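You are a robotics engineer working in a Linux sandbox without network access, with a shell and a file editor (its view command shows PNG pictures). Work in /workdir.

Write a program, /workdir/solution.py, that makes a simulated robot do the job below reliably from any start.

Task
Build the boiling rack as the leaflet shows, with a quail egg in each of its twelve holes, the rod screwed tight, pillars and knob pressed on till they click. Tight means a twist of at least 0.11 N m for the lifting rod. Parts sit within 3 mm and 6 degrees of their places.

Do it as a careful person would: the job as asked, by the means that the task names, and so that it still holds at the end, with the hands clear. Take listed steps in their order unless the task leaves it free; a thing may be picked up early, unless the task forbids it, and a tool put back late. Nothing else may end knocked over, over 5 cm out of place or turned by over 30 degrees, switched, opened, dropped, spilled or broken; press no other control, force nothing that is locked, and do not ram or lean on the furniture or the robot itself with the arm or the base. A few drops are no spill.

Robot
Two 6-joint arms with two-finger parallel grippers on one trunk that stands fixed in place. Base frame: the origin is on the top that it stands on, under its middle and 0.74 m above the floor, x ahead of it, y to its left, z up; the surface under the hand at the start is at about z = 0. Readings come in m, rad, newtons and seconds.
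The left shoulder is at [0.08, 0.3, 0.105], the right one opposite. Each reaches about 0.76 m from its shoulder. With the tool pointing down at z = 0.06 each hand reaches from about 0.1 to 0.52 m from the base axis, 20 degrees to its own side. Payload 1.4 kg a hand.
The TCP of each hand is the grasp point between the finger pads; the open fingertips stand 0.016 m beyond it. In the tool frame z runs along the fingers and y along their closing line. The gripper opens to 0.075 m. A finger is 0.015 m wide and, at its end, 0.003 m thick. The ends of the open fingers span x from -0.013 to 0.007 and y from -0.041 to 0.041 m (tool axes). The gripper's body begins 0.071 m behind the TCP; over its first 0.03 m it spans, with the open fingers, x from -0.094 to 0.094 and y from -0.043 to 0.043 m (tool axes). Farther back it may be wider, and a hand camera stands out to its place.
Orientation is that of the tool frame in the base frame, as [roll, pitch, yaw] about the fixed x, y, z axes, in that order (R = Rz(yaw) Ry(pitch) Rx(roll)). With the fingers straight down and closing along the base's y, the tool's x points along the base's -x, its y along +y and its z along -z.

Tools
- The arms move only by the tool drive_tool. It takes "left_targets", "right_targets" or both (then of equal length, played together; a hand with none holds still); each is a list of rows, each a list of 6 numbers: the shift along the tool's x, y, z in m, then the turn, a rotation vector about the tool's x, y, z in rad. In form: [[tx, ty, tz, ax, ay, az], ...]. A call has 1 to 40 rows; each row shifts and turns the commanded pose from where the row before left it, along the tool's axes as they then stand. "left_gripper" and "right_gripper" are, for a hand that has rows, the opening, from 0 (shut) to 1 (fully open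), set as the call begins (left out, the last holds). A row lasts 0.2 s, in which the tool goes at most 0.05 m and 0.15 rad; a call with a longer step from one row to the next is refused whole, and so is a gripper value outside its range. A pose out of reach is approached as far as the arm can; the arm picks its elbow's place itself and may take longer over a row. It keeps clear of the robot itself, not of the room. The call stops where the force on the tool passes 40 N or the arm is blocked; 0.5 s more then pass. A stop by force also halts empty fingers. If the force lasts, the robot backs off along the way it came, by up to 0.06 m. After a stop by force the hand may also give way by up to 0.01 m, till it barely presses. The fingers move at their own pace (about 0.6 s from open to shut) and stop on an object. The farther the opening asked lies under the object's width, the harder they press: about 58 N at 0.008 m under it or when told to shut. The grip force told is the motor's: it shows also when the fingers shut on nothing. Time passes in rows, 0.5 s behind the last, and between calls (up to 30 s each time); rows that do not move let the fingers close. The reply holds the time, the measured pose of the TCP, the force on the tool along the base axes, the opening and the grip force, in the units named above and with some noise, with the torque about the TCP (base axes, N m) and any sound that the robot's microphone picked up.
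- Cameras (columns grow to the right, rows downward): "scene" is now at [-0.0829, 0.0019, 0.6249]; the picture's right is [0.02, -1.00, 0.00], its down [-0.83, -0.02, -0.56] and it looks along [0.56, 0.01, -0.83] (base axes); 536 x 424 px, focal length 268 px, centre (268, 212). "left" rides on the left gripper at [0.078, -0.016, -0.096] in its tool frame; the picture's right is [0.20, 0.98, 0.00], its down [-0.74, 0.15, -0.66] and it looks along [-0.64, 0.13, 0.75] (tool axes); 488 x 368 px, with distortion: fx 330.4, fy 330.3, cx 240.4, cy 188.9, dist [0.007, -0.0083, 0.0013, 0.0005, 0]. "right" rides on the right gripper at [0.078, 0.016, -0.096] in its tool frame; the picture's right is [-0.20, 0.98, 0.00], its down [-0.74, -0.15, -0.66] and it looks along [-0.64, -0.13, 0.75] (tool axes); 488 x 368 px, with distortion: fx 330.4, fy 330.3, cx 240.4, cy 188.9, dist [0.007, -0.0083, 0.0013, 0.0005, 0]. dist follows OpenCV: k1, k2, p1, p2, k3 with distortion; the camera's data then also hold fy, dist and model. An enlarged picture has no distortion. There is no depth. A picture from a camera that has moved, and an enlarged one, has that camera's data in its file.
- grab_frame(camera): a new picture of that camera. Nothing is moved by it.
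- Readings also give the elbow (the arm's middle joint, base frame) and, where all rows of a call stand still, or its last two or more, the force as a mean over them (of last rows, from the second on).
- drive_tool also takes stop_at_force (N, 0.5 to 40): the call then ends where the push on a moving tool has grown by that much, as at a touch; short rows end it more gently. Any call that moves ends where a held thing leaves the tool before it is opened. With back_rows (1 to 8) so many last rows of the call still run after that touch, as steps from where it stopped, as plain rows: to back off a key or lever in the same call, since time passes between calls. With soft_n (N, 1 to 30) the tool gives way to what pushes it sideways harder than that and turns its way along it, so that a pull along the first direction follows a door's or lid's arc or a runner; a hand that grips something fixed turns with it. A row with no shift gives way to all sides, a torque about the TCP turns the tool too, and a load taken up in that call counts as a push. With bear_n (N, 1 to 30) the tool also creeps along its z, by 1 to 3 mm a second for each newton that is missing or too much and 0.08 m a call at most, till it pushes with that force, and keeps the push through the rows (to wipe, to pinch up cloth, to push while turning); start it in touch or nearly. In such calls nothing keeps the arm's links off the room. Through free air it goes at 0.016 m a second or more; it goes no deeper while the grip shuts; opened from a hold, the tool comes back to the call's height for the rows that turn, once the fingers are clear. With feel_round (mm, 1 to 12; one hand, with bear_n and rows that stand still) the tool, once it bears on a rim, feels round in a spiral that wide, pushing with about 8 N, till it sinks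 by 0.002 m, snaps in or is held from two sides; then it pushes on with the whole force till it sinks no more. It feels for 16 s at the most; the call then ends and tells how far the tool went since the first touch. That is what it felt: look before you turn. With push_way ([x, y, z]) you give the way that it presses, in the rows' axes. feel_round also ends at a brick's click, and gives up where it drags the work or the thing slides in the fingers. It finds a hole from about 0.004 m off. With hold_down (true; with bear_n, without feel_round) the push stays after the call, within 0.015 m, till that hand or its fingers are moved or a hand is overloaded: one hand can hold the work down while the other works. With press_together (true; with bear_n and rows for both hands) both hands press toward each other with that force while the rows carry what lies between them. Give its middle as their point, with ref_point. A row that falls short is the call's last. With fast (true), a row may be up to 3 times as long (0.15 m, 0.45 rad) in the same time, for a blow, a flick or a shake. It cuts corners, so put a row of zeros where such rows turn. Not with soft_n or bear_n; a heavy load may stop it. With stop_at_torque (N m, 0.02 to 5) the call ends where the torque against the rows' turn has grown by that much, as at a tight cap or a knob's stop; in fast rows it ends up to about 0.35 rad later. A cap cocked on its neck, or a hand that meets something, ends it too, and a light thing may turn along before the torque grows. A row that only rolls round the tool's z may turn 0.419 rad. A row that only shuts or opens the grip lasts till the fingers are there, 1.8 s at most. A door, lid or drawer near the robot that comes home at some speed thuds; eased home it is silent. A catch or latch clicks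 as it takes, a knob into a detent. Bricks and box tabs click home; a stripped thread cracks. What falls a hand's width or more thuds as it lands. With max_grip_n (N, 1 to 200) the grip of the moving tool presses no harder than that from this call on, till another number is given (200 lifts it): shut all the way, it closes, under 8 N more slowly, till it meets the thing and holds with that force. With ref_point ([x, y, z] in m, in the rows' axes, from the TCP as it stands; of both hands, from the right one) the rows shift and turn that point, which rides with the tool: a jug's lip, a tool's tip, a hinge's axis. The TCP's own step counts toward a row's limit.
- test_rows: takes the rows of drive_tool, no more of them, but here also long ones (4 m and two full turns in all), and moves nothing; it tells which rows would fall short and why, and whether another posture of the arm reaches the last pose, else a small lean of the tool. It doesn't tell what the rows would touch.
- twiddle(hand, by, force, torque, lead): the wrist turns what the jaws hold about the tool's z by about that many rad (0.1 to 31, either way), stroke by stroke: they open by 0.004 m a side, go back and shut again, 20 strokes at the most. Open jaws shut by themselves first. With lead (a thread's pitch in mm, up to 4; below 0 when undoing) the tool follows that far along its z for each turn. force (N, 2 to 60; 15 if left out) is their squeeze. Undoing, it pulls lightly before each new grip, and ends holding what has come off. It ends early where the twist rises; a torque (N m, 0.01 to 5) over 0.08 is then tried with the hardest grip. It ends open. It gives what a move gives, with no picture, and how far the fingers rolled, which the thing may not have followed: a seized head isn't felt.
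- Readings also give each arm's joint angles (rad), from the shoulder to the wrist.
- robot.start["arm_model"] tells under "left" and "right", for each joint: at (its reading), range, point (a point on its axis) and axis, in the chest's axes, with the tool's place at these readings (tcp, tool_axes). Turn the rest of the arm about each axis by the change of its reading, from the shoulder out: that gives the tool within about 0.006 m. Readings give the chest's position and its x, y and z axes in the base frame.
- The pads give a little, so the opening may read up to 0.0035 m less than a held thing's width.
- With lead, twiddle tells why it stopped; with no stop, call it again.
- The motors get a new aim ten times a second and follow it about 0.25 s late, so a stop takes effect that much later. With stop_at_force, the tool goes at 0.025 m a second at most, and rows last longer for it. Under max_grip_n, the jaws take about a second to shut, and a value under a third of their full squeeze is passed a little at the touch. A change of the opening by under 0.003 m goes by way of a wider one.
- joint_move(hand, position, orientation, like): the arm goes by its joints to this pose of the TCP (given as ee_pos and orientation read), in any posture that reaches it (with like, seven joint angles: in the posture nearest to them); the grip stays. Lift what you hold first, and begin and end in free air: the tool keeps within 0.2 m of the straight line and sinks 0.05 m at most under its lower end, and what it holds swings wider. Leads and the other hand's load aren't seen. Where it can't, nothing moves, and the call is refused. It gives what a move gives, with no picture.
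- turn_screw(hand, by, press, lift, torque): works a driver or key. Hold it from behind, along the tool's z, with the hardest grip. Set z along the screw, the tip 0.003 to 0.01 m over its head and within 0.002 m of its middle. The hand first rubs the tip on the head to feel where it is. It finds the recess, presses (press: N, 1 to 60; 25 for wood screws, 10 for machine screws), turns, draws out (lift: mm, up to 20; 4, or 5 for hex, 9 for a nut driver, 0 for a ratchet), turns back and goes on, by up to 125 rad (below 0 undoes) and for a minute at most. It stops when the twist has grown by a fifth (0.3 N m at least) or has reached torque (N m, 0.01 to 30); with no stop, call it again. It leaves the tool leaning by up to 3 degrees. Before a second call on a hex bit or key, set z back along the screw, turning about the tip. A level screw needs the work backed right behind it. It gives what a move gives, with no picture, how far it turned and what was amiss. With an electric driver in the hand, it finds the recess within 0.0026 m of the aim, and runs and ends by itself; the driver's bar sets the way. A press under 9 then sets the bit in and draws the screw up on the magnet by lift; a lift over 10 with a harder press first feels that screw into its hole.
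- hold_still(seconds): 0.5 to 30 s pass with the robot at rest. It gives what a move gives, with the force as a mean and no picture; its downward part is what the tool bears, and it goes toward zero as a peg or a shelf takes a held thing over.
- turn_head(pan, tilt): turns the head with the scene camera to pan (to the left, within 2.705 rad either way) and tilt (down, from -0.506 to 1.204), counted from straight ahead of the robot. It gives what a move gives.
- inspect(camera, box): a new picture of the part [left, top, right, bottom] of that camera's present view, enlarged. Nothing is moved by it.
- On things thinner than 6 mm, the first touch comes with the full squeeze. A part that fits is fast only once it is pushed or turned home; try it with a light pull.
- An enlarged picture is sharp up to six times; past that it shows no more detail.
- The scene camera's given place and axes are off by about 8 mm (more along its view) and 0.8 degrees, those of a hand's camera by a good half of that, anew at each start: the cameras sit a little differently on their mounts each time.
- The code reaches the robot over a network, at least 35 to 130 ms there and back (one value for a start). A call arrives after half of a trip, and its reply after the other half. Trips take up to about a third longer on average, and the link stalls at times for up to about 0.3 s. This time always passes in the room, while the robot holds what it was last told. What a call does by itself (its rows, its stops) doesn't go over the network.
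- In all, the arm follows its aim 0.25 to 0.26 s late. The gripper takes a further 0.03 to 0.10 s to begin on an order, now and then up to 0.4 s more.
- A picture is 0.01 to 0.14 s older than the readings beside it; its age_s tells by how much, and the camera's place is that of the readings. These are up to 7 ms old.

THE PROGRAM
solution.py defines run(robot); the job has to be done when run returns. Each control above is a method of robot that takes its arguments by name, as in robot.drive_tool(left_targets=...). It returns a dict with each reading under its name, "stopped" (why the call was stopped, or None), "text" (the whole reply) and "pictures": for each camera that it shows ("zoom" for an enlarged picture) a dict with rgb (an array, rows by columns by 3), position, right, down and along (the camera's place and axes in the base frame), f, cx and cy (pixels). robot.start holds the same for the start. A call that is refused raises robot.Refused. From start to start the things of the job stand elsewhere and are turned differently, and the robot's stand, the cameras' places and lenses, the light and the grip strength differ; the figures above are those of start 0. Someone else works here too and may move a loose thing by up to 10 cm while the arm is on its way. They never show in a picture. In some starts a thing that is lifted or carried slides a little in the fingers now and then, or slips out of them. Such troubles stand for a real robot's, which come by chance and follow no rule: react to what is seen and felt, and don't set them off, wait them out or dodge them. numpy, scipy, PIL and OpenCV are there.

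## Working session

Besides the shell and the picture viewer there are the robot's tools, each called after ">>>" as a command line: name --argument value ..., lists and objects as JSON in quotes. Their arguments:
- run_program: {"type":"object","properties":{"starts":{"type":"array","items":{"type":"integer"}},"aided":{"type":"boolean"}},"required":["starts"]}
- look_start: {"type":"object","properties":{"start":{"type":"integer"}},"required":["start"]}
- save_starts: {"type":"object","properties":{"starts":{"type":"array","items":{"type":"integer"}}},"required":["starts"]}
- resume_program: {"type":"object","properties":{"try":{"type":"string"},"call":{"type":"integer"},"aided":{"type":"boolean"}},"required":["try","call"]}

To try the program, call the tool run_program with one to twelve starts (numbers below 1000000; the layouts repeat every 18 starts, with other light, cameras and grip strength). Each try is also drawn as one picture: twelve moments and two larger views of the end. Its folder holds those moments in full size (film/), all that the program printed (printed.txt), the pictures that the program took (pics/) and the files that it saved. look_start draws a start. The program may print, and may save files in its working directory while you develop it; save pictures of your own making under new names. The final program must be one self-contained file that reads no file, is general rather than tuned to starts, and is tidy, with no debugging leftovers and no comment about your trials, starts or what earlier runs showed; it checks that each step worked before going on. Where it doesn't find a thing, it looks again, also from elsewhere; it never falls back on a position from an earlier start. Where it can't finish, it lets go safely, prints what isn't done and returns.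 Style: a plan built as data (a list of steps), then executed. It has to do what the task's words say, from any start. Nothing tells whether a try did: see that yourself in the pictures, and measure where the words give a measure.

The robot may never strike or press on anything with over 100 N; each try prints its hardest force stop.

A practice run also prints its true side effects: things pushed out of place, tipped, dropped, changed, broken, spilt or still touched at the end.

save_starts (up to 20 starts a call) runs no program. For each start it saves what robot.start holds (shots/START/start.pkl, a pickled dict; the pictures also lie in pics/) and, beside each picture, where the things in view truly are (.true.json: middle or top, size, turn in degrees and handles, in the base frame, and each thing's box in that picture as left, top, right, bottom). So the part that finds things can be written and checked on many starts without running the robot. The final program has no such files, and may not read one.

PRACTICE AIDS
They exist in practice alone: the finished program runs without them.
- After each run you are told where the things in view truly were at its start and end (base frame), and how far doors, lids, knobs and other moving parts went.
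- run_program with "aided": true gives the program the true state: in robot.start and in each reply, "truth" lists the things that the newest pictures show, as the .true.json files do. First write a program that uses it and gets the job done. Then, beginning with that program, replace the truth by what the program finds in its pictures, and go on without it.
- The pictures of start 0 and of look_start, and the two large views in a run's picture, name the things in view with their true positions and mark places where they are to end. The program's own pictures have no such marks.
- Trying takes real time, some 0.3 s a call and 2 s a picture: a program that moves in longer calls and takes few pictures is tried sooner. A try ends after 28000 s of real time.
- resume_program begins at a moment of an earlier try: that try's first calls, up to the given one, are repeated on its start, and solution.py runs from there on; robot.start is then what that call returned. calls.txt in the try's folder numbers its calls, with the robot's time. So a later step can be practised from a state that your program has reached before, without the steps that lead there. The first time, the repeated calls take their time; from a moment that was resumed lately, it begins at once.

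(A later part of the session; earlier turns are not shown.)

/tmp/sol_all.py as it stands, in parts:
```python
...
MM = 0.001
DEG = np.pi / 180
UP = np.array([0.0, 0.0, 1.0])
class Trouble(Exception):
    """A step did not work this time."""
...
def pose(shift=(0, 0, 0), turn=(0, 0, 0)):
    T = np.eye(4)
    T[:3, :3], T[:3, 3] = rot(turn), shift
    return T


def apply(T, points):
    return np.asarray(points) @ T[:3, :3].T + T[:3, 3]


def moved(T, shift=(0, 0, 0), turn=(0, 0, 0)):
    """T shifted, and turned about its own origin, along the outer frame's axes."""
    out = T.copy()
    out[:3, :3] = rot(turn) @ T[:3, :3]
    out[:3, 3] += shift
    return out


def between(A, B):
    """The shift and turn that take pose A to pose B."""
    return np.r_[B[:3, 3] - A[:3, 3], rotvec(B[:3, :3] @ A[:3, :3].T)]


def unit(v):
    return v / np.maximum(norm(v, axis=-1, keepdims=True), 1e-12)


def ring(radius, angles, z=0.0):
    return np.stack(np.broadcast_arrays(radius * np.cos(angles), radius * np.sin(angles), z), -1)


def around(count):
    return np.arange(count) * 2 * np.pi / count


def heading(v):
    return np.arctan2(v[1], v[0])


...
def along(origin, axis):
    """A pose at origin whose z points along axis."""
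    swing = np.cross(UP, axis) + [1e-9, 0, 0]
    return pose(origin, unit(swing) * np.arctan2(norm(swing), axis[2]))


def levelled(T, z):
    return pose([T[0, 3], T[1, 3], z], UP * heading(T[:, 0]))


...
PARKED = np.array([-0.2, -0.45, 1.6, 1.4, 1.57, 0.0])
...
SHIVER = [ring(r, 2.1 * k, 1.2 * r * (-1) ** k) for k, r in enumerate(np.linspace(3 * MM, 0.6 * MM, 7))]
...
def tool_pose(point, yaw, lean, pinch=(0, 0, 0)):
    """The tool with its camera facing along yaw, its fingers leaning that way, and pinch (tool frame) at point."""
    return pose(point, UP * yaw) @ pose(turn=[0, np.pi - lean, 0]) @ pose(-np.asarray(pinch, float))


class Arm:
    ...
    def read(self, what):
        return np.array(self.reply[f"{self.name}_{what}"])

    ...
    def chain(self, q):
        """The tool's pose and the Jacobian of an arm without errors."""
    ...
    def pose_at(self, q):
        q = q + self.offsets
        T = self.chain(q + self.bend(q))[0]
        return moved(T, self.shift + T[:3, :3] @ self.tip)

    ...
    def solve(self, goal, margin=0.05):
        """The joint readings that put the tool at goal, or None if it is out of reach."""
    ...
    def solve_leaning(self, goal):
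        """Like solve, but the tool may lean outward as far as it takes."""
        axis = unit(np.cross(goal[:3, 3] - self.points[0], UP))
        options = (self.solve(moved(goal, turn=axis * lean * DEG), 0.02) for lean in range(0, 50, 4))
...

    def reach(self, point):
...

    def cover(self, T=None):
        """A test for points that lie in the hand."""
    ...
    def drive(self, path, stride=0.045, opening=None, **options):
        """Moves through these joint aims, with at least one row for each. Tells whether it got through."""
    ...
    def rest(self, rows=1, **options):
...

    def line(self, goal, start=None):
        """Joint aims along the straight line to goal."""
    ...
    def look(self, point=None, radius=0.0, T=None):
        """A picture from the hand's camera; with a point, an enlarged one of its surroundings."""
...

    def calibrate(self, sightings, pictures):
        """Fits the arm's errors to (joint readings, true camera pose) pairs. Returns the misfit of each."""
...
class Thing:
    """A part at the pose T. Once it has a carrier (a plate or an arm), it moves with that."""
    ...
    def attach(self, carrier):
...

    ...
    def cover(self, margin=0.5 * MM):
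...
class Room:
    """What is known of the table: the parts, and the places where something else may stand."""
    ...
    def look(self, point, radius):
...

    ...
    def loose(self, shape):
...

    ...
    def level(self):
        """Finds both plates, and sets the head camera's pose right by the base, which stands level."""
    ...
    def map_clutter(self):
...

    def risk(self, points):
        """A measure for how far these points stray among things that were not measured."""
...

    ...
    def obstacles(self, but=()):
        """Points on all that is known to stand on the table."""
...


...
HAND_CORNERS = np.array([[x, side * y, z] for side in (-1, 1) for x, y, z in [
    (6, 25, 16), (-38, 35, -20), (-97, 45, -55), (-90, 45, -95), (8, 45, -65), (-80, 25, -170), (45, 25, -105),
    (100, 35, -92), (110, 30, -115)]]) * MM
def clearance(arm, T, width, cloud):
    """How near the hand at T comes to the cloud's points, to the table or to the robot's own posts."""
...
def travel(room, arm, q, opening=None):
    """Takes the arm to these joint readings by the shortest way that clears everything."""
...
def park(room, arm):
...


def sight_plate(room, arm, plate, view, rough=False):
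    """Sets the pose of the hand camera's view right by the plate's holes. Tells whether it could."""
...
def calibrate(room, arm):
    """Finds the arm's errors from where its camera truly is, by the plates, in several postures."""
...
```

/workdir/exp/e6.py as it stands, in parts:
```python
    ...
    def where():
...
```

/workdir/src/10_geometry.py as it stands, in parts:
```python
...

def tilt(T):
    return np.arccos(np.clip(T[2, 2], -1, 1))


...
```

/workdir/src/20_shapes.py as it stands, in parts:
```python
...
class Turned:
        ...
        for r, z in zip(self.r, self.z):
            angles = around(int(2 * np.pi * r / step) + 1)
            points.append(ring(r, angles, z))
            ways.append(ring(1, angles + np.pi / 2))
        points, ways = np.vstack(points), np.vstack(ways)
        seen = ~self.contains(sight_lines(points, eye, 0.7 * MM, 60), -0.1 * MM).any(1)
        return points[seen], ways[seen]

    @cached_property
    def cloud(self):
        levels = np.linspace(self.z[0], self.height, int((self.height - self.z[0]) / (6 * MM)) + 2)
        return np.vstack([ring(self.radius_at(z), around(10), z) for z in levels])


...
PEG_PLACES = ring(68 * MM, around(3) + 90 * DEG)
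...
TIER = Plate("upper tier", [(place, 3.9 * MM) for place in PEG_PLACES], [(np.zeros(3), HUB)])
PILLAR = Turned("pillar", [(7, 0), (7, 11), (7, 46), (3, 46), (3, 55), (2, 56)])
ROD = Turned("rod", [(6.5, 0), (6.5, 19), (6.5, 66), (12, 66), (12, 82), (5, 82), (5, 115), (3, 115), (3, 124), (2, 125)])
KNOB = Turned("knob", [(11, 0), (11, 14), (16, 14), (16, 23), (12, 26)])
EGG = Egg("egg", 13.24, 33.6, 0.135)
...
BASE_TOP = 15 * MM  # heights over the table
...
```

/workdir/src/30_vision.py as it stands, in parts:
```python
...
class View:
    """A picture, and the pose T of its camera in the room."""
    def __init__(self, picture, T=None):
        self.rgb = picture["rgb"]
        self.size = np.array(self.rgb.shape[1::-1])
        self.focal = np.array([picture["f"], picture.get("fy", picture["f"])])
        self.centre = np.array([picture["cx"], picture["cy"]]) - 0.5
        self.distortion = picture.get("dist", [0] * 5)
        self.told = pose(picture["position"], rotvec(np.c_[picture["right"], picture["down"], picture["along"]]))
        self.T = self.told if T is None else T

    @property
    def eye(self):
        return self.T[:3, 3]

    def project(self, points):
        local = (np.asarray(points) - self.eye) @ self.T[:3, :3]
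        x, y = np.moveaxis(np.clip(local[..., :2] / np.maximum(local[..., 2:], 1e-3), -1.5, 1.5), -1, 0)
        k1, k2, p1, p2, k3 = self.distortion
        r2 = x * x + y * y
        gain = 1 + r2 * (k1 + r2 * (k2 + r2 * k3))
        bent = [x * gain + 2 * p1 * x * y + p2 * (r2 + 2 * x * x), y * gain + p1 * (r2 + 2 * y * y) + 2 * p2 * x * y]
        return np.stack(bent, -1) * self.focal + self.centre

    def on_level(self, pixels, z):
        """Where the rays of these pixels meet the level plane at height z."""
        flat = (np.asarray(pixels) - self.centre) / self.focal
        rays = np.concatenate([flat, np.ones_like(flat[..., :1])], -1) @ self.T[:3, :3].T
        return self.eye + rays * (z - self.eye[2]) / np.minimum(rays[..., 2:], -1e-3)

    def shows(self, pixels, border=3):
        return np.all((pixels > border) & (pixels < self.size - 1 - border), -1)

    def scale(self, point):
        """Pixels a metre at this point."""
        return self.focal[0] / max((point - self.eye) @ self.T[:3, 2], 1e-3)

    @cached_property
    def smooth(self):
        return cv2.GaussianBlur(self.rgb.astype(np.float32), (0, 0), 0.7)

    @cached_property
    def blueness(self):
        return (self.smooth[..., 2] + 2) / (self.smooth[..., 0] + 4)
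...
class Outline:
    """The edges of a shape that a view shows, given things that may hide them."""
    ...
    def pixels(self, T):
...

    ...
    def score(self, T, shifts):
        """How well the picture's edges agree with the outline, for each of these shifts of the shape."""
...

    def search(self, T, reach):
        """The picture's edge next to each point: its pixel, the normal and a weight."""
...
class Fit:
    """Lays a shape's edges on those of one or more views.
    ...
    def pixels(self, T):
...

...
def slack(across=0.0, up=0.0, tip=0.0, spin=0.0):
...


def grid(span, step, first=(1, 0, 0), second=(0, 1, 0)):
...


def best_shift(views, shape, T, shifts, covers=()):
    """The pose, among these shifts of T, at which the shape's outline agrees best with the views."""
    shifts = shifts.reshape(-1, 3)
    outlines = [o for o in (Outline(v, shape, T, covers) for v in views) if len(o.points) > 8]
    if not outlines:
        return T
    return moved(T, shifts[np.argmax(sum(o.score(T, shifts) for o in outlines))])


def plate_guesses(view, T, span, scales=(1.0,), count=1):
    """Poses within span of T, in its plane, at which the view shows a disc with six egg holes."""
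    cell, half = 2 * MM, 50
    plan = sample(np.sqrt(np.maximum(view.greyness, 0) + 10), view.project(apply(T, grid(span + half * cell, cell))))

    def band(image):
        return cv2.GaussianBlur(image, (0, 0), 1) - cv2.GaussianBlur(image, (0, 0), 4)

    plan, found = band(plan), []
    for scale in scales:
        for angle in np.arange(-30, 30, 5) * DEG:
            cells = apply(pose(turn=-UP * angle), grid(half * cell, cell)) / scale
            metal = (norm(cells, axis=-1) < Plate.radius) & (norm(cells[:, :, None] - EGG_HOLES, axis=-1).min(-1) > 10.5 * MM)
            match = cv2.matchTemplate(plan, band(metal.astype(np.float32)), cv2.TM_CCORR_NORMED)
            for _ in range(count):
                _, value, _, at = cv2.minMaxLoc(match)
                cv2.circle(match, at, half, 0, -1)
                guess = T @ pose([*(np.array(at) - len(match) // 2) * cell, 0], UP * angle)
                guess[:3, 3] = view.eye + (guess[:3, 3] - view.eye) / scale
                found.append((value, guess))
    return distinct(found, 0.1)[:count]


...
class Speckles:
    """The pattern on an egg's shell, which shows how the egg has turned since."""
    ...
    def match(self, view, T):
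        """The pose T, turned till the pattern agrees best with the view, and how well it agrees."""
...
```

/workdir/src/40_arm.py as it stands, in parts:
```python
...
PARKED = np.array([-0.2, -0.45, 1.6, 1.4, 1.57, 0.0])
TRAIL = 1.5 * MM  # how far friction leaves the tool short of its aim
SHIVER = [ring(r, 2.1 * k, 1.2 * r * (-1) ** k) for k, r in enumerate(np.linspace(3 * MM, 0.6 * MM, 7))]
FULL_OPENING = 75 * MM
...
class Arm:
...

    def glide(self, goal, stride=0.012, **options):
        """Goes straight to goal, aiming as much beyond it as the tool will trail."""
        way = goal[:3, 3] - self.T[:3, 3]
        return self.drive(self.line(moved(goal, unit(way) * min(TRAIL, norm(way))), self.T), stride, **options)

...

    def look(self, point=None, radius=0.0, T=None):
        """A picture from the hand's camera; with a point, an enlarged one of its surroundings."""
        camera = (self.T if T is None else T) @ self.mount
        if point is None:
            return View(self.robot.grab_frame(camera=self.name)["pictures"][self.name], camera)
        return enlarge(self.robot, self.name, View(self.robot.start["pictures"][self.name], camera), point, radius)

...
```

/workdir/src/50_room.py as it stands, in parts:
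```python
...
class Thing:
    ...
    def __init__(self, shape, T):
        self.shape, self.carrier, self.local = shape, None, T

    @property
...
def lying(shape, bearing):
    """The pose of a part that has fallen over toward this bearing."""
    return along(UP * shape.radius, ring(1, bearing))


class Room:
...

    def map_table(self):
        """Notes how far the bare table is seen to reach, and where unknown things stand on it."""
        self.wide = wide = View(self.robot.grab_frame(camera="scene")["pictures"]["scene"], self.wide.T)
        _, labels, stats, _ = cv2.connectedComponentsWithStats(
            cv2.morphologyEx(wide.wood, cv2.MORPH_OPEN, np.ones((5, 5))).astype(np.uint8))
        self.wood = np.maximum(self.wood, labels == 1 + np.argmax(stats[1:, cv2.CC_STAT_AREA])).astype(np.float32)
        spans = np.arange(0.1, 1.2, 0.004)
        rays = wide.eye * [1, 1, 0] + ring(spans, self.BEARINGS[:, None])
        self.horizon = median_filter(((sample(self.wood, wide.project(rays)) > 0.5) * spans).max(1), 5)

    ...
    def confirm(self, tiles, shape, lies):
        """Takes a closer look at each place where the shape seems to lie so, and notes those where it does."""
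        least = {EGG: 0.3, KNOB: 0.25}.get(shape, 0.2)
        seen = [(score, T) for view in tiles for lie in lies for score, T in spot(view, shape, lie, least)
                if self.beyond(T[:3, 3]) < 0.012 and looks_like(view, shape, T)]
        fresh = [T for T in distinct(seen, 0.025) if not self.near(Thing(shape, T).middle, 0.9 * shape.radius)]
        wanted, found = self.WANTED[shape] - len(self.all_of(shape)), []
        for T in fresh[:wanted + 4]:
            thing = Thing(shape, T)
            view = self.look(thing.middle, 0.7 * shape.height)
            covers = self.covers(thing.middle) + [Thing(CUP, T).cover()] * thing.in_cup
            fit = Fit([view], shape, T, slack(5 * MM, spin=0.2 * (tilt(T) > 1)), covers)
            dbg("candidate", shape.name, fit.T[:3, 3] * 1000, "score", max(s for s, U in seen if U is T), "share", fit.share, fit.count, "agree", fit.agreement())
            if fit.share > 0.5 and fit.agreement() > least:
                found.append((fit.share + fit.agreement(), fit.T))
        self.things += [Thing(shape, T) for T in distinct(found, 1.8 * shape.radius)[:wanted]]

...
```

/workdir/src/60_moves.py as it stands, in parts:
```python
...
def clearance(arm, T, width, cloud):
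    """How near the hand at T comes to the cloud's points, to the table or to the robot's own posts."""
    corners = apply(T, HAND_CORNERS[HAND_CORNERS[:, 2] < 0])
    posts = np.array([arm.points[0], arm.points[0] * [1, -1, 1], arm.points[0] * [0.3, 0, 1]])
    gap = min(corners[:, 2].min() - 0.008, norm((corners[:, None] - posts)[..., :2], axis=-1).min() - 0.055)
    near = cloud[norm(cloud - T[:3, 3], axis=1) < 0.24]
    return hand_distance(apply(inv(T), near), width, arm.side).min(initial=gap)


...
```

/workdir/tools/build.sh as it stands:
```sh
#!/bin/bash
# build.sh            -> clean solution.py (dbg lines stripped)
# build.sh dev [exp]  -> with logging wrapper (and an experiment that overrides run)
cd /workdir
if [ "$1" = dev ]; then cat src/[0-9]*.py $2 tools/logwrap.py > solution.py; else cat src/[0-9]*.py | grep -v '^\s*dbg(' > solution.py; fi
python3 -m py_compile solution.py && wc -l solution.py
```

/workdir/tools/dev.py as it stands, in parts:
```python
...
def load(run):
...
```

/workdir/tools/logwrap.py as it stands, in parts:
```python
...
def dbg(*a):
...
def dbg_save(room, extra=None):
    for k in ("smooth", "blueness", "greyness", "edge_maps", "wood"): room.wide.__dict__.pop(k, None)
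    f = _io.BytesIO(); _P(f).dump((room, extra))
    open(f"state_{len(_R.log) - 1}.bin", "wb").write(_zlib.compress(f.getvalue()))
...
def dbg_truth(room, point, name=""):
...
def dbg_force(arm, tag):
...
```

```bash
cd /workdir && python3 - <<'E'
def sub(fn,a,b,n=1):
    s=open(fn).read(); assert a in s,(fn,a); open(fn,'w').write(s.replace(a,b) if n==0 else s.replace(a,b,n))
open('tools/sub.py','w').write('''def sub(fn,a,b,n=1):
    fn='/workdir/'+(fn if '/' in fn else 'src/'+[f for f in __import__('os').listdir('/workdir/src') if f.startswith(fn)][0])
    s=open(fn).read(); assert a in s,(fn,a); open(fn,'w').write(s.replace(a,b) if n==0 else s.replace(a,b,n))
def cut(fn,a,b,new):
    fn='/workdir/'+(fn if '/' in fn else 'src/'+[f for f in __import__('os').listdir('/workdir/src') if f.startswith(fn)][0])
    s=open(fn).read(); i=s.index(a); j=s.index(b,i+1) if b else len(s); open(fn,'w').write(s[:i]+new+s[j:])
''')
exec(open('tools/sub.py').read())
sub('30','''        self.rgb = picture["rgb"]
''','''        self.picture, self.rgb = picture, picture["rgb"]
''')
sub('30','''    @cached_property
    def smooth(self):''','''    def reduced(self, factor):
        """This view with fewer pixels."""
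        factor = min(factor, 1)
        scaled = {key: self.picture[key] * factor for key in ("f", "fy", "cx", "cy") if key in self.picture}
        rgb = cv2.resize(self.rgb, None, fx=factor, fy=factor, interpolation=cv2.INTER_AREA)
        return View({**self.picture, **scaled, "rgb": rgb}, self.T)

    @cached_property
    def smooth(self):''')
cut('30','def best_shift','def plate_guesses','''def locate(view, shape, T, span, give, covers=()):
    """Fits a shape that lies within span of the pose T, from coarse to fine. give is the fit's slack."""
    coarse = view.reduced(2200 / view.scale(T[:3, 3]))
    outline, guess = Outline(coarse, shape, T, covers, 2), T
    if len(outline.points) > 8:
        ways = view.T[:3, :2].T if give[2] > 0.5 * MM else np.eye(3)[:2]
        shifts = grid(span, 0.5 * MM, *ways).reshape(-1, 3)
        guess = moved(T, shifts[np.argmax(outline.score(T, shifts))])
    guess = Fit([coarse], shape, guess, give, covers, 1.3 * MM).T
    return Fit([view], shape, guess, give, covers, 0.5 * MM, expected=moved(T, guess[:3, 3] - T[:3, 3]))


''')
sub('50','fit = Fit([view], shape, T, slack(5 * MM, spin=0.2 * (tilt(T) > 1)), covers)','fit = locate(view, shape, T, 5 * MM, slack(5 * MM, spin=0.2 * (tilt(T) > 1)), covers)')
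sub('50','''    return along(UP * shape.radius, ring(1, bearing))''','''    return pose(UP * shape.radius, UP * bearing) @ pose(turn=[0, np.pi / 2, 0])''')
sub('50','''        self.shape, self.carrier, self.local = shape, None, T
''','''        self.shape, self.carrier, self.local, self.speckles = shape, None, T, None
''')
cut('60','    posts = np.array','    near = cloud','''    posts = arm.points[0] * [[1, 1, 0], [1, -1, 0], [0.3, 0, 0]] + np.outer([0.14, 0.14, 1], UP)
    offsets = np.maximum(corners[:, None] - posts, [-np.inf, -np.inf, 0])
    gap = min(corners[:, 2].min(), norm(offsets, axis=-1).min() - 0.055)
''')
sub('40','''TRAIL = 1.5 * MM  # how far friction leaves the tool short of its aim
''','''FRICTION = np.array([3, 8, 7, 4, 6, 4]) * 1e-3  # how far each joint stays short of its aim
''')
cut('40','    def glide','    def look(','''    @property
    def slop(self):
        """How far the aim must lie under the tool before it sinks."""
        return abs(self.chain(self.joints)[1][2]) @ FRICTION

    def glide(self, goal, stride=0.012, **options):
        """Goes straight to goal, aiming as much beyond it as the joints will trail."""
        path = self.line(goal, self.T)
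        return self.drive(path + FRICTION * np.tanh((path[-1] - self.joints) / (2 * FRICTION)), stride, **options)

    def step(self, shift, detours=(), **options):
        """Shifts the aim, by way of these offsets from its new place."""
        goal = moved(self.pose_at(self.aim), shift)
        return self.drive([self.line(moved(goal, d), goal)[-1] for d in [*detours, np.zeros(3)]], 0.012, **options)

    def nudge(self, shift):
        """A fine shift. To break the joints' friction, the aim darts past its place or circles in on it."""
        self.darts = 0 if norm(shift[:2]) > 1.6 * MM or self.darts > 2 else self.darts + 1
        if self.darts:
            self.step(0.7 * shift, [2 * MM * unit(shift)])
        else:
            goal = moved(self.T, shift)
            self.drive([self.line(moved(goal, d), goal)[-1] for d in [*SHIVER, np.zeros(3)]])

''')
E
cat > src/70_hands.py <<'E'

# ---------------------------------------------------------------- picking up and setting down

class Grip:
    """How a kind of part is handled. Lengths are given in mm.

    height: where it is pinched, over its foot; pinch: that point in the tool frame; gap: the air on each side
    between the open fingers; mouth: how high over its seat it first touches; play: how far off it may be there.
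    """

    def __init__(self, height, pinch, width, gap, force, mouth, play):
        self.height, self.pinch, self.width, self.force = height * MM, np.array(pinch) * MM, width * MM, force
        self.opening, self.mouth, self.play = (width + 2 * gap) * MM, mouth * MM, play * MM
        self.rise = max(mouth + 10, 22) * MM

    def tool(self, T, yaw, lean):
        return T @ tool_pose(UP * self.height, yaw, lean, self.pinch)


GRIPS = {
    PILLAR: Grip(28, (-1, 0, 2), 14, 8, 200, 10, 0.8),
    EGG: Grip(19, (0, 0, 9.5), 27, 5, 9, 1, 1.0),
    TIER: Grip(10.5, (0, 0, 9), 24, 8, 200, 10, 1.0),
    ROD: Grip(76, (0, 0, 9), 24, 9, 200, 66, 0.8),
    KNOB: Grip(18.5, (-1, 0, 5), 32, 7, 200, 10, 0.8),
}
YAWS = around(24)
LIFT = 22 * MM  # frees a part from its cup or peg


def posture_costs(room, arm, thing, T, lean, rise):
    """For each of YAWS, counted about the thing's axis: how awkward it is to hold it at T so, with this lean."""
    grip, cloud = GRIPS[thing.shape], room.obstacles(but=[thing])
    offset = cloud - apply(T, UP * grip.height)
    cloud = cloud[(offset[:, 2] > -5 * MM) | (norm(offset[:, :2], axis=1) > 0.05)]
    costs = np.full(len(YAWS), np.inf)
    for i, yaw in enumerate(YAWS):
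        poses = [moved(grip.tool(T, yaw, lean), UP * rise * part) for part in (1, 0.5, 0)]
        aside = abs(wrapped(heading(poses[0][:, 1]) - np.pi / 2 - heading(T[:3, 3] - arm.points[0])))
        high = arm.solve(poses[0]) if aside < 2 and abs(poses[0][2, 1]) < 0.2 and poses[0][2, 2] < -0.4 else None
        low = None if high is None else arm.solve(poses[-1])
        if low is not None:
            gap = min(clearance(arm, tool, grip.opening, cloud) for tool in poses)
            leeway = min(arm.leeway(high), arm.leeway(low), low[2] - 0.35)
            costs[i] = ((max(0.012 - gap, 0) / 0.0035) ** 2 + room.risk(apply(poses[-1], HAND_CORNERS))
                        + 8 * max(0.14 - leeway, 0) + 0.2 * aside ** 2 + 2 * arm.reach(T[:3, 3]))
    return costs


def plan_carry(room, thing, goals, rise):
    """The best way to carry a thing to one of the goals: (cost, arm, yaw, lean, goal)."""
    best = (np.inf,)
    turns = np.subtract.outer(range(len(YAWS)), range(len(YAWS)))
    barred = np.where((turns % (len(YAWS) // 3) > 0) & (thing.shape is TIER), np.inf, 0)
    for lean in np.array([0, 6, 12, -8, 18, 24, -16, 30, 36, 42]) * DEG:
        for arm in room.arms:
            if 3 * abs(lean) + 2 * arm.reach(thing.middle) + 2 * min(arm.reach(g[:3, 3]) for g in goals) > best[0]:
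                continue
            taking = 3 * abs(lean) + posture_costs(room, arm, thing, thing.T, lean, LIFT)
            for goal in goals if taking.min() < best[0] else []:
                total = (barred + posture_costs(room, arm, thing, goal, lean, rise)).min(1) + taking
                if total.min() < best[0]:
                    best = total.min(), arm, YAWS[total.argmin()], lean, goal
    dbg("plan", thing.shape.name, thing.middle, best[0], *([best[1].name, np.array(best[2:4]) / DEG] if best[1:] else []))
    return best


def see(room, arm, thing, T, span, tip=0.0):
    """The pose of a thing near T, as the hand's camera sees it. tip is how far it may be expected to tilt."""
    shape, middle = thing.shape, Thing(thing.shape, T).middle
    view = arm.look() if shape is TIER else arm.look(middle, max(0.42 * shape.height, shape.radius) + span + 4 * MM)
    covers = room.covers(middle, but=[thing]) if arm.load is None else [arm.cover()]
    if shape is TIER:
        T = plate_guesses(view, T, 0.02)[0] if span > 10 * MM else T
        T = Fit([view], shape, T, slack(0.01, 0.01, 0.05, 0.1), covers, 4 * MM).T
        fit = Fit([view], shape, T, slack(0.01, 0.01, 0.05, 0.1), covers, 1 * MM)
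    else:
        fit = locate(view, shape, T, span, slack(span, span, tip * (shape is not EGG), 0.05 * (tilt(T) > 1)), covers)
    dbg("see", shape.name, "share", fit.share, fit.count, "agree", fit.agreement(), "off", between(T, fit.T) * [1e3, 1e3, 1e3, 57.3, 57.3, 57.3], "pinch", apply(inv(arm.T) @ fit.T, UP * GRIPS[shape].height) / MM)
    if fit.share < 0.4 or fit.count < 25:
        raise Trouble(f"the {shape.name} isn't where it should be")
    if shape is EGG and thing.speckles:
        T, agreement = thing.speckles.match(view, fit.T)
        T, agreement = thing.speckles.match(view, Fit([view], EGG, T, slack(span, span), covers, 0.6 * MM).T)
        dbg("speckles", tilt(T) / DEG, agreement)
        return T if agreement > 0.5 else fit.T
    thing.last_seen = view
    return fit.T


def close_in(room, arm, thing, seen, tolerance):
    """Centres the open fingers on a thing that was seen at this pose. Returns its pose as last seen."""
    grip = GRIPS[thing.shape]
    for tries in range(12):
        seen = see(room, arm, thing, seen, 4 * MM)
        shift = apply(seen, UP * grip.height) - apply(arm.T, grip.pinch)
        dbg("pick error", shift @ arm.T[:3, :3] / MM)
        if np.all(abs(shift @ arm.T[:3, :3]) < np.array(tolerance) * MM * (1 + tries / 10)):
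            return seen
        arm.nudge(shift)
    raise Trouble(f"the fingers can't be centred on the {thing.shape.name}")


def grasp(arm, thing, seen):
    arm.rest(4, opening=0, max_grip_n=GRIPS[thing.shape].force)
    dbg("gripped", arm.width / MM, arm.read("finger_force"))
    thing.T, arm.load = seen, thing
    thing.attach(arm)


def pick(room, arm, thing, yaw, lean):
    grip = GRIPS[thing.shape]
    back = UP * (0.018 if thing.shape is ROD else thing.shape.height - grip.height + 0.03)
    travel(room, arm, arm.solve_leaning(moved(grip.tool(thing.T, yaw, lean), back)), grip.opening + 0.015)
    thing.speckles = None
    seen = see(room, arm, thing, thing.T, 14 * MM)
    arm.glide(grip.tool(seen, yaw, lean), opening=grip.opening)
    seen = close_in(room, arm, thing, seen, (1.5, 0.6 if thing.shape is EGG else 0.9, 1.3))
    if thing.shape is EGG:
        thing.speckles = Speckles(thing.last_seen, seen)
    thing.last_seen = None
    grasp(arm, thing, seen)
    arm.glide(moved(arm.T, UP * LIFT))
    see_load(room, arm)


def see_load(room, arm):
    """Measures how the held part sits in the fingers."""
    if arm.width < GRIPS[arm.load.shape].width - 6 * MM:
        raise Trouble(f"the {arm.load.shape.name} isn't in the hand")
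    arm.load.T = see(room, arm, arm.load, arm.load.T, 4 * MM, 0.02)


def carry(room, arm, goal, rise):
    """Takes the held part to this height over goal."""
    thing = arm.load
    up = thing.local[:3, 2]
    lean, yaw = np.arctan2(-up[0], -up[2]), heading(thing.local[1]) - np.pi / 2
    costs = posture_costs(room, arm, thing, goal @ pose(turn=UP * yaw), lean, rise)
    every = len(YAWS) // 3 if thing.shape is TIER else 1
    for turn in YAWS[::every][np.argsort(costs[::every])][:np.sum(costs[::every] < 12)]:
        q = arm.solve(moved(goal, UP * rise, UP * turn) @ inv(thing.local), 0.02)
        if q is not None:
            travel(room, arm, q)
            return see_load(room, arm)
    raise Trouble(f"the {thing.shape.name} can't be brought to its place as it is held")


def load_pose(room, arm):
    """Where the held part is, measured against the rack."""
    if arm.load.shape is TIER:
        return room.fit_plate(arm.load, arm.load.T)
    plate, view = room.tier if room.tier.carrier is room.base else room.base, arm.look()
    told = view.T
    if not sight_plate(room, arm, plate, view):
        raise Trouble("the rack isn't where it was")
    before, room.base.T = room.base.T, levelled(told @ inv(view.T) @ room.base.T, BASE_TOP)
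    return room.base.T @ inv(before) @ view.T @ inv(told) @ arm.load.T


def off_seat(room, arm, seat):
    """The shift and turn that would take the held part to its seat, a pose in the base's frame."""
    T = load_pose(room, arm)
    change = between(T, room.base.T @ seat)
    spin = wrapped(3 * (heading((room.base.T @ seat)[:, 0]) - heading(T[:, 0]))) / 3 * (arm.load.shape is TIER)
    return change[:3], np.cross(T[:3, 2], UP) + UP * spin


def line_up(room, arm, seat):
    """Brings the held part upright and just over the mouth of its seat. Returns the air that is left."""
    thing, grip = arm.load, GRIPS[arm.load.shape]
    for tries in range(20):
        shift, turn = off_seat(room, arm, seat)
        aside, air, ease = norm(shift[:2]), -shift[2] - grip.mouth, 1 + tries / 15
        dbg("line up", shift[:2] / MM, "air", air / MM, "turn", turn / DEG)
        straight = norm(turn) < (0.7 if thing.shape is TIER else 1.6) * DEG * ease
        if straight and aside < grip.play * ease and air < 5 * MM:
            return air
        shift[2] = np.clip(air, 2 * MM + min(aside / 2, 2 * MM), 4 * MM) - air
        if not straight or norm(shift) > 5 * MM:
            arm.glide(moved(thing.T, shift, turn) @ inv(thing.local))
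        else:
            arm.nudge(shift)
    raise Trouble(f"the {thing.shape.name} can't be lined up")


def set_in(room, arm, seat):
    """Sets the held part into the mouth of its seat, shaking it a little so that it finds its way."""
    grip = GRIPS[arm.load.shape]
    inside = max(grip.mouth - 3 * MM, 1.2 * MM)
    for attempt in range(5):
        depth = line_up(room, arm, seat) + arm.slop + 1.5 * MM
        arm.step(arm.T[:3, 3] - arm.pose_at(arm.aim)[:3, 3] - UP * depth, [UP * 3 * MM, *(0.7 * SHIVER)])
        for more in range(3):
            shift, turn = off_seat(room, arm, seat)
            dbg("set in", shift / MM, "turn", turn / DEG, "lag", (arm.T - arm.pose_at(arm.aim))[2, 3] / MM, "slop", arm.slop / MM)
            if -shift[2] < inside:
                return -shift[2]
            arm.step(shift * [1, 1, 0] - UP * 2.5 * MM, (0.8 + 0.15 * attempt) * SHIVER)
        arm.glide(moved(arm.T, UP * 6 * MM))
        see_load(room, arm)
    raise Trouble(f"the {arm.load.shape.name} doesn't go into its place")


def press_on(room, arm, seat):
    """Presses the held part home till it clicks."""
    arm.sounds = []
    left = set_in(room, arm, seat)
    for push in [left] + [5 * MM] * 8:
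        if any("snap" in sound or "click" in sound for sound in arm.sounds):
            break
        arm.step(-UP * push)
        dbg_force(arm, "press")
    else:
        arm.drive([arm.joints])
        raise Trouble(f"the {arm.load.shape.name} doesn't click")
    arm.drive([arm.joints])


def release(arm):
    thing, arm.load = arm.load, None
    thing.attach(None)
    arm.rest(3, opening=GRIPS[thing.shape].opening)


def draw_back(arm, rise):
    arm.drive([arm.solve_leaning(moved(arm.T, UP * rise * part)) for part in (0.3, 0.6, 1)], 0.015)
E
python3 - <<'E'
exec(open('/workdir/tools/sub.py').read())
sub('10','''def tilt(T):''','''def wrapped(angle):
    return (angle + np.pi) % (2 * np.pi) - np.pi


def tilt(T):''')
sub('40','SHIVER = [ring(r, 2.1 * k, 1.2 * r * (-1) ** k) for k, r in enumerate(np.linspace(3 * MM, 0.6 * MM, 7))]','SHIVER = np.array([ring(r, 2.1 * k, 1.2 * r * (-1) ** k) for k, r in enumerate(np.linspace(3 * MM, 0.6 * MM, 7))])')
sub('50','''    def map_table(self):''','''    def fit_plate(self, plate, T):
        """The pose of a plate near T, by the head camera."""
        view, covers = self.look(T[:3, 3], 0.085), self.covers(T[:3, 3], but=[plate])
        guess = Fit([view], plate.shape, T, slack(0.01, 0.3 * MM, 0.003, 0.05), covers, 5 * MM).T
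        fit = Fit([view], plate.shape, guess, slack(0.01, 2 * MM, 0.01, 0.05), covers, 1.5 * MM)
        dbg("head sees", plate.shape.name, fit.share, fit.count, between(T, fit.T) * [1e3, 1e3, 1e3, 57.3, 57.3, 57.3])
        if fit.share < 0.35 or fit.count < 60:
            raise Trouble(f"the head camera doesn't find the {plate.shape.name}")
        return fit.T

    def map_table(self):''')
sub('tools/logwrap.py','''    f = _io.BytesIO();''','''    for t in room.things: t.last_seen = None
    f = _io.BytesIO();''')
E
cat > exp/e9.py <<'E'
def fetch(room, shape, seats):
    plans = [(*plan_carry(room, t, [room.base.T @ s for s in seats], GRIPS[shape].rise), t) for t in room.loose(shape)]
    cost, arm, yaw, lean, goal, thing = min(plans, key=lambda p: p[0])
    seat = inv(room.base.T) @ goal
    for other in room.arms:
        if other is not arm: park(room, other)
    pick(room, arm, thing, yaw, lean)
    if shape is TIER: room.base.T = levelled(room.fit_plate(room.base, room.base.T), BASE_TOP)
    carry(room, arm, room.base.T @ seat, GRIPS[shape].rise)
    return arm, thing, seat
def fix(room, thing, seat):
    thing.carrier, thing.local = room.base, seat
def run(robot):
    room = Room(robot)
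    for arm in room.arms:
        arm.drive([arm.aim + [0, -0.15, -0.05, 0, 0, 0], PARKED])
    room.level()
    room.search()
    room.map_clutter()
    for arm in room.arms:
        calibrate(room, arm)
    dbg_save(room)
    seats = [pose(p) for p in PEG_PLACES]
    for k in range(3):
        arm, thing, seat = fetch(room, PILLAR, seats)
        seats = [s for s in seats if norm(s - seat) > 0.01]
        press_on(room, arm, seat); dbg("DONE", off_seat(room, arm, seat))
        release(arm); fix(room, thing, seat); draw_back(arm, 0.05)
        dbg_save(room)
    arm, thing, seat = fetch(room, TIER, [pose(UP * 49 * MM)])
    left = set_in(room, arm, seat)
    arm.step(-UP * left, 0.5 * SHIVER); dbg("DONE", off_seat(room, arm, seat)); dbg_truth(room, thing.middle, "tier")
    release(arm); fix(room, thing, seat); draw_back(arm, 0.03); arm.look(); dbg_truth(room, thing.middle, "tier"); dbg_truth(room, thing.middle, "base")
    dbg_save(room)
    arm, thing, seat = fetch(room, ROD, [pose()])
    left = set_in(room, arm, seat)
    dbg_save(room)
    for k in range(7):
        arm.step(-UP * 9 * MM, 0.3 * SHIVER); shift, turn = off_seat(room, arm, seat); dbg("rod", shift / MM, turn / DEG); dbg_force(arm, "down"); dbg_truth(room, thing.middle, "rod")
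        if (arm.T - arm.pose_at(arm.aim))[2, 3] > 0.012: break
    room.look(thing.middle, 0.08)
    dbg_save(room)
E
tools/build.sh dev exp/e9.py
```

```text
1414 solution.py
```

>>> run_program --starts '[0,7,14,16]' --aided true

```text
start 0: the program ran to its end; ended at 290 s after 268 calls; force stops 0; side effects: er rod is still touched; picture: runs/013_start0/film.png
truly, at the start (base frame, m): egg rack base middle [0.277, 0.055, 0.016], turned -95.0 degrees; upper egg tier middle [0.396, 0.265, 0.01], turned 102.0 degrees; fresh quail egg middle [0.164, 0.29, 0.023], turned 133.0 degrees; fresh quail egg middle [0.213, 0.296, 0.023], turned 145.0 degrees; fresh quail egg middle [0.169, 0.24, 0.023], turned 56.0 degrees; fresh quail egg middle [0.219, 0.246, 0.023], turned -171.0 degrees; fresh quail egg middle [0.175, 0.191, 0.023], turned 12.0 degrees; fresh quail egg middle [0.225, 0.196, 0.023], turned -140.0 degrees; fresh quail egg middle [0.138, -0.108, 0.023], turned 4.0 degrees; fresh quail egg middle [0.187, -0.101, 0.023], turned 10.0 degrees; fresh quail egg middle [0.145, -0.157, 0.023], turned 13.0 degrees; fresh quail egg middle [0.194, -0.15, 0.023], turned 119.0 degrees; fresh quail egg middle [0.152, -0.207, 0.023], turned -132.0 degrees; fresh quail egg middle [0.201, -0.2, 0.023], turned 69.0 degrees; rack pillar middle [0.478, 0.031, 0.028], turned 116.0 degrees; rack pillar middle [0.443, -0.104, 0.036], turned -7.0 degrees
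truly, at the end (base frame, m): egg rack base middle [0.276, 0.055, 0.016], turned -95.0 degrees; upper egg tier middle [0.276, 0.055, 0.071], turned 24.0 degrees; fresh quail egg middle [0.164, 0.29, 0.023], turned 133.0 degrees; fresh quail egg middle [0.213, 0.296, 0.023], turned 145.0 degrees; fresh quail egg middle [0.169, 0.24, 0.023], turned 56.0 degrees; fresh quail egg middle [0.219, 0.246, 0.023], turned -171.0 degrees; fresh quail egg middle [0.175, 0.191, 0.023], turned 12.0 degrees; fresh quail egg middle [0.225, 0.196, 0.023], turned -140.0 degrees; fresh quail egg middle [0.138, -0.108, 0.023], turned 4.0 degrees; fresh quail egg middle [0.187, -0.101, 0.023], turned 10.0 degrees; fresh quail egg middle [0.145, -0.157, 0.023], turned 13.0 degrees; fresh quail egg middle [0.194, -0.15, 0.023], turned 119.0 degrees; fresh quail egg middle [0.152, -0.207, 0.023], turned -132.0 degrees; fresh quail egg middle [0.201, -0.2, 0.023], turned 69.0 degrees; rack pillar middle [0.248, 0.117, 0.043], turned 155.0 degrees; rack pillar middle [0.344, 0.049, 0.043], turned -42.0 degrees

start 7: the program ran to its end; ended at 241 s after 237 calls; force stops 0; side effects: er rod is still touched; picture: runs/013_start7/film.png
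truly, at the start (base frame, m): egg rack base middle [0.238, -0.058, 0.016], turned -70.0 degrees; upper egg tier middle [0.435, 0.196, 0.01], turned -98.0 degrees; fresh quail egg middle [0.192, 0.204, 0.023], turned 108.0 degrees; fresh quail egg middle [0.24, 0.188, 0.023], turned 120.0 degrees; fresh quail egg middle [0.176, 0.157, 0.023], turned 30.0 degrees; fresh quail egg middle [0.223, 0.141, 0.023], turned 164.0 degrees; fresh quail egg middle [0.16, 0.11, 0.023], turned -14.0 degrees; fresh quail egg middle [0.207, 0.094, 0.023], turned -165.0 degrees; fresh quail egg middle [0.197, -0.236, 0.023], turned 10.0 degrees; fresh quail egg middle [0.246, -0.224, 0.023], turned 16.0 degrees; fresh quail egg middle [0.209, -0.284, 0.023], turned 19.0 degrees; fresh quail egg middle [0.258, -0.272, 0.023], turned 125.0 degrees; fresh quail egg middle [0.222, -0.333, 0.023], turned -126.0 degrees; fresh quail egg middle [0.27, -0.321, 0.023], turned 75.0 degrees; rack pillar middle [0.383, -0.134, 0.028], turned 1.0 degrees; rack pillar middle [0.362, -0.334, 0.028], turned 162.0 degrees
truly, at the end (base frame, m): egg rack base middle [0.238, -0.058, 0.016], turned -70.0 degrees; upper egg tier middle [0.238, -0.058, 0.071], turned 170.0 degrees; fresh quail egg middle [0.192, 0.204, 0.023], turned 108.0 degrees; fresh quail egg middle [0.24, 0.188, 0.023], turned 120.0 degrees; fresh quail egg middle [0.176, 0.157, 0.023], turned 30.0 degrees; fresh quail egg middle [0.223, 0.141, 0.023], turned 164.0 degrees; fresh quail egg middle [0.16, 0.11, 0.023], turned -14.0 degrees; fresh quail egg middle [0.207, 0.094, 0.023], turned -165.0 degrees; fresh quail egg middle [0.197, -0.236, 0.023], turned 10.0 degrees; fresh quail egg middle [0.246, -0.224, 0.023],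 turned 16.0 degrees; fresh quail egg middle [0.209, -0.284, 0.023], turned 19.0 degrees; fresh quail egg middle [0.258, -0.272, 0.023], turned 125.0 degrees; fresh quail egg middle [0.222, -0.333, 0.023], turned -126.0 degrees; fresh quail egg middle [0.27, -0.321, 0.023], turned 75.0 degrees; rack pillar middle [0.227, -0.125, 0.043], turned 21.0 degrees; rack pillar middle [0.186, -0.014, 0.043], turned -178.0 degrees

start 14: the program ran to its end; ended at 186 s after 172 calls; force stops 0; side effects: er pillar is still touched; picture: runs/013_start14/film.png
truly, at the start (base frame, m): egg rack base middle [0.421, 0.041, 0.016], turned -92.0 degrees; upper egg tier middle [0.444, 0.223, 0.01], turned -94.0 degrees; fresh quail egg middle [0.173, 0.215, 0.023], turned 106.0 degrees; fresh quail egg middle [0.22, 0.197, 0.023], turned 118.0 degrees; fresh quail egg middle [0.155, 0.168, 0.023], turned 29.0 degrees; fresh quail egg middle [0.202, 0.15, 0.023], turned 162.0 degrees; fresh quail egg middle [0.138, 0.121, 0.023], turned -15.0 degrees; fresh quail egg middle [0.184, 0.103, 0.023], turned -167.0 degrees; fresh quail egg middle [0.242, -0.111, 0.023], turned -1.0 degrees; fresh quail egg middle [0.292, -0.108, 0.023], turned 5.0 degrees; fresh quail egg middle [0.245, -0.161, 0.023], turned 9.0 degrees; fresh quail egg middle [0.296, -0.158, 0.023], turned 114.0 degrees; fresh quail egg middle [0.249, -0.211, 0.023], turned -136.0 degrees; fresh quail egg middle [0.298, -0.208, 0.023], turned 65.0 degrees; rack pillar middle [0.237, -0.053, 0.028], turned -25.0 degrees; rack pillar middle [0.154, -0.1, 0.028], turned 125.0 degrees
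truly, at the end (base frame, m): egg rack base middle [0.421, 0.041, 0.016], turned -92.0 degrees; upper egg tier middle [0.444, 0.223, 0.01], turned -94.0 degrees; fresh quail egg middle [0.173, 0.215, 0.023], turned 106.0 degrees; fresh quail egg middle [0.22, 0.197, 0.023], turned 118.0 degrees; fresh quail egg middle [0.155, 0.168, 0.023], turned 29.0 degrees; fresh quail egg middle [0.202, 0.15, 0.023], turned 162.0 degrees; fresh quail egg middle [0.138, 0.121, 0.023], turned -15.0 degrees; fresh quail egg middle [0.184, 0.103, 0.023], turned -167.0 degrees; fresh quail egg middle [0.242, -0.111, 0.023], turned -1.0 degrees; fresh quail egg middle [0.292, -0.108, 0.023], turned 5.0 degrees; fresh quail egg middle [0.245, -0.161, 0.023], turned 9.0 degrees; fresh quail egg middle [0.296, -0.158, 0.023], turned 114.0 degrees; fresh quail egg middle [0.249, -0.211, 0.023], turned -136.0 degrees; fresh quail egg middle [0.298, -0.208, 0.023], turned 65.0 degrees; rack pillar middle [0.389, 0.101, 0.043], turned 4.0 degrees; rack pillar middle [0.385, -0.016, 0.043], turned 33.0 degrees

start 16: the program ran to its end; ended at 135 s after 133 calls; force stops 0; side effects: cs arm is still touched; picture: runs/013_start16/film.png
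truly, at the start (base frame, m): egg rack base middle [0.17, 0.012, 0.016], turned -90.0 degrees; upper egg tier middle [0.434, 0.306, 0.01], turned -96.0 degrees; fresh quail egg middle [0.248, 0.265, 0.023], turned 113.0 degrees; fresh quail egg middle [0.296, 0.253, 0.023], turned 125.0 degrees; fresh quail egg middle [0.236, 0.216, 0.023], turned 35.0 degrees; fresh quail egg middle [0.284, 0.204, 0.023], turned 169.0 degrees; fresh quail egg middle [0.224, 0.168, 0.023], turned -9.0 degrees; fresh quail egg middle [0.272, 0.156, 0.023], turned -160.0 degrees; fresh quail egg middle [0.303, -0.163, 0.023], turned -2.0 degrees; fresh quail egg middle [0.353, -0.161, 0.023], turned 4.0 degrees; fresh quail egg middle [0.304, -0.213, 0.023], turned 7.0 degrees; fresh quail egg middle [0.355, -0.211, 0.023], turned 112.0 degrees; fresh quail egg middle [0.306, -0.263, 0.023], turned -138.0 degrees; fresh quail egg middle [0.356, -0.261, 0.023], turned 63.0 degrees; rack pillar middle [0.191, -0.107, 0.028], turned 55.0 degrees; rack pillar middle [0.373, -0.017, 0.028], turned 24.0 degrees
truly, at the end (base frame, m): egg rack base middle [0.17, 0.012, 0.016], turned -90.0 degrees; upper egg tier middle [0.434, 0.306, 0.01], turned -96.0 degrees; fresh quail egg middle [0.248, 0.265, 0.023], turned 113.0 degrees; fresh quail egg middle [0.296, 0.253, 0.023], turned 125.0 degrees; fresh quail egg middle [0.236, 0.216, 0.023], turned 35.0 degrees; fresh quail egg middle [0.284, 0.204, 0.023], turned 169.0 degrees; fresh quail egg middle [0.224, 0.168, 0.023], turned -9.0 degrees; fresh quail egg middle [0.272, 0.156, 0.023], turned -160.0 degrees; fresh quail egg middle [0.303, -0.163, 0.023], turned -2.0 degrees; fresh quail egg middle [0.353, -0.161, 0.023], turned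 4.0 degrees; fresh quail egg middle [0.304, -0.213, 0.023], turned 7.0 degrees; fresh quail egg middle [0.355, -0.211, 0.023], turned 112.0 degrees; fresh quail egg middle [0.306, -0.263, 0.023], turned -138.0 degrees; fresh quail egg middle [0.356, -0.261, 0.023], turned 63.0 degrees; rack pillar middle [0.136, -0.047, 0.043], turned 70.0 degrees; rack pillar middle [0.373, -0.017, 0.028], turned 24.0 degrees
```

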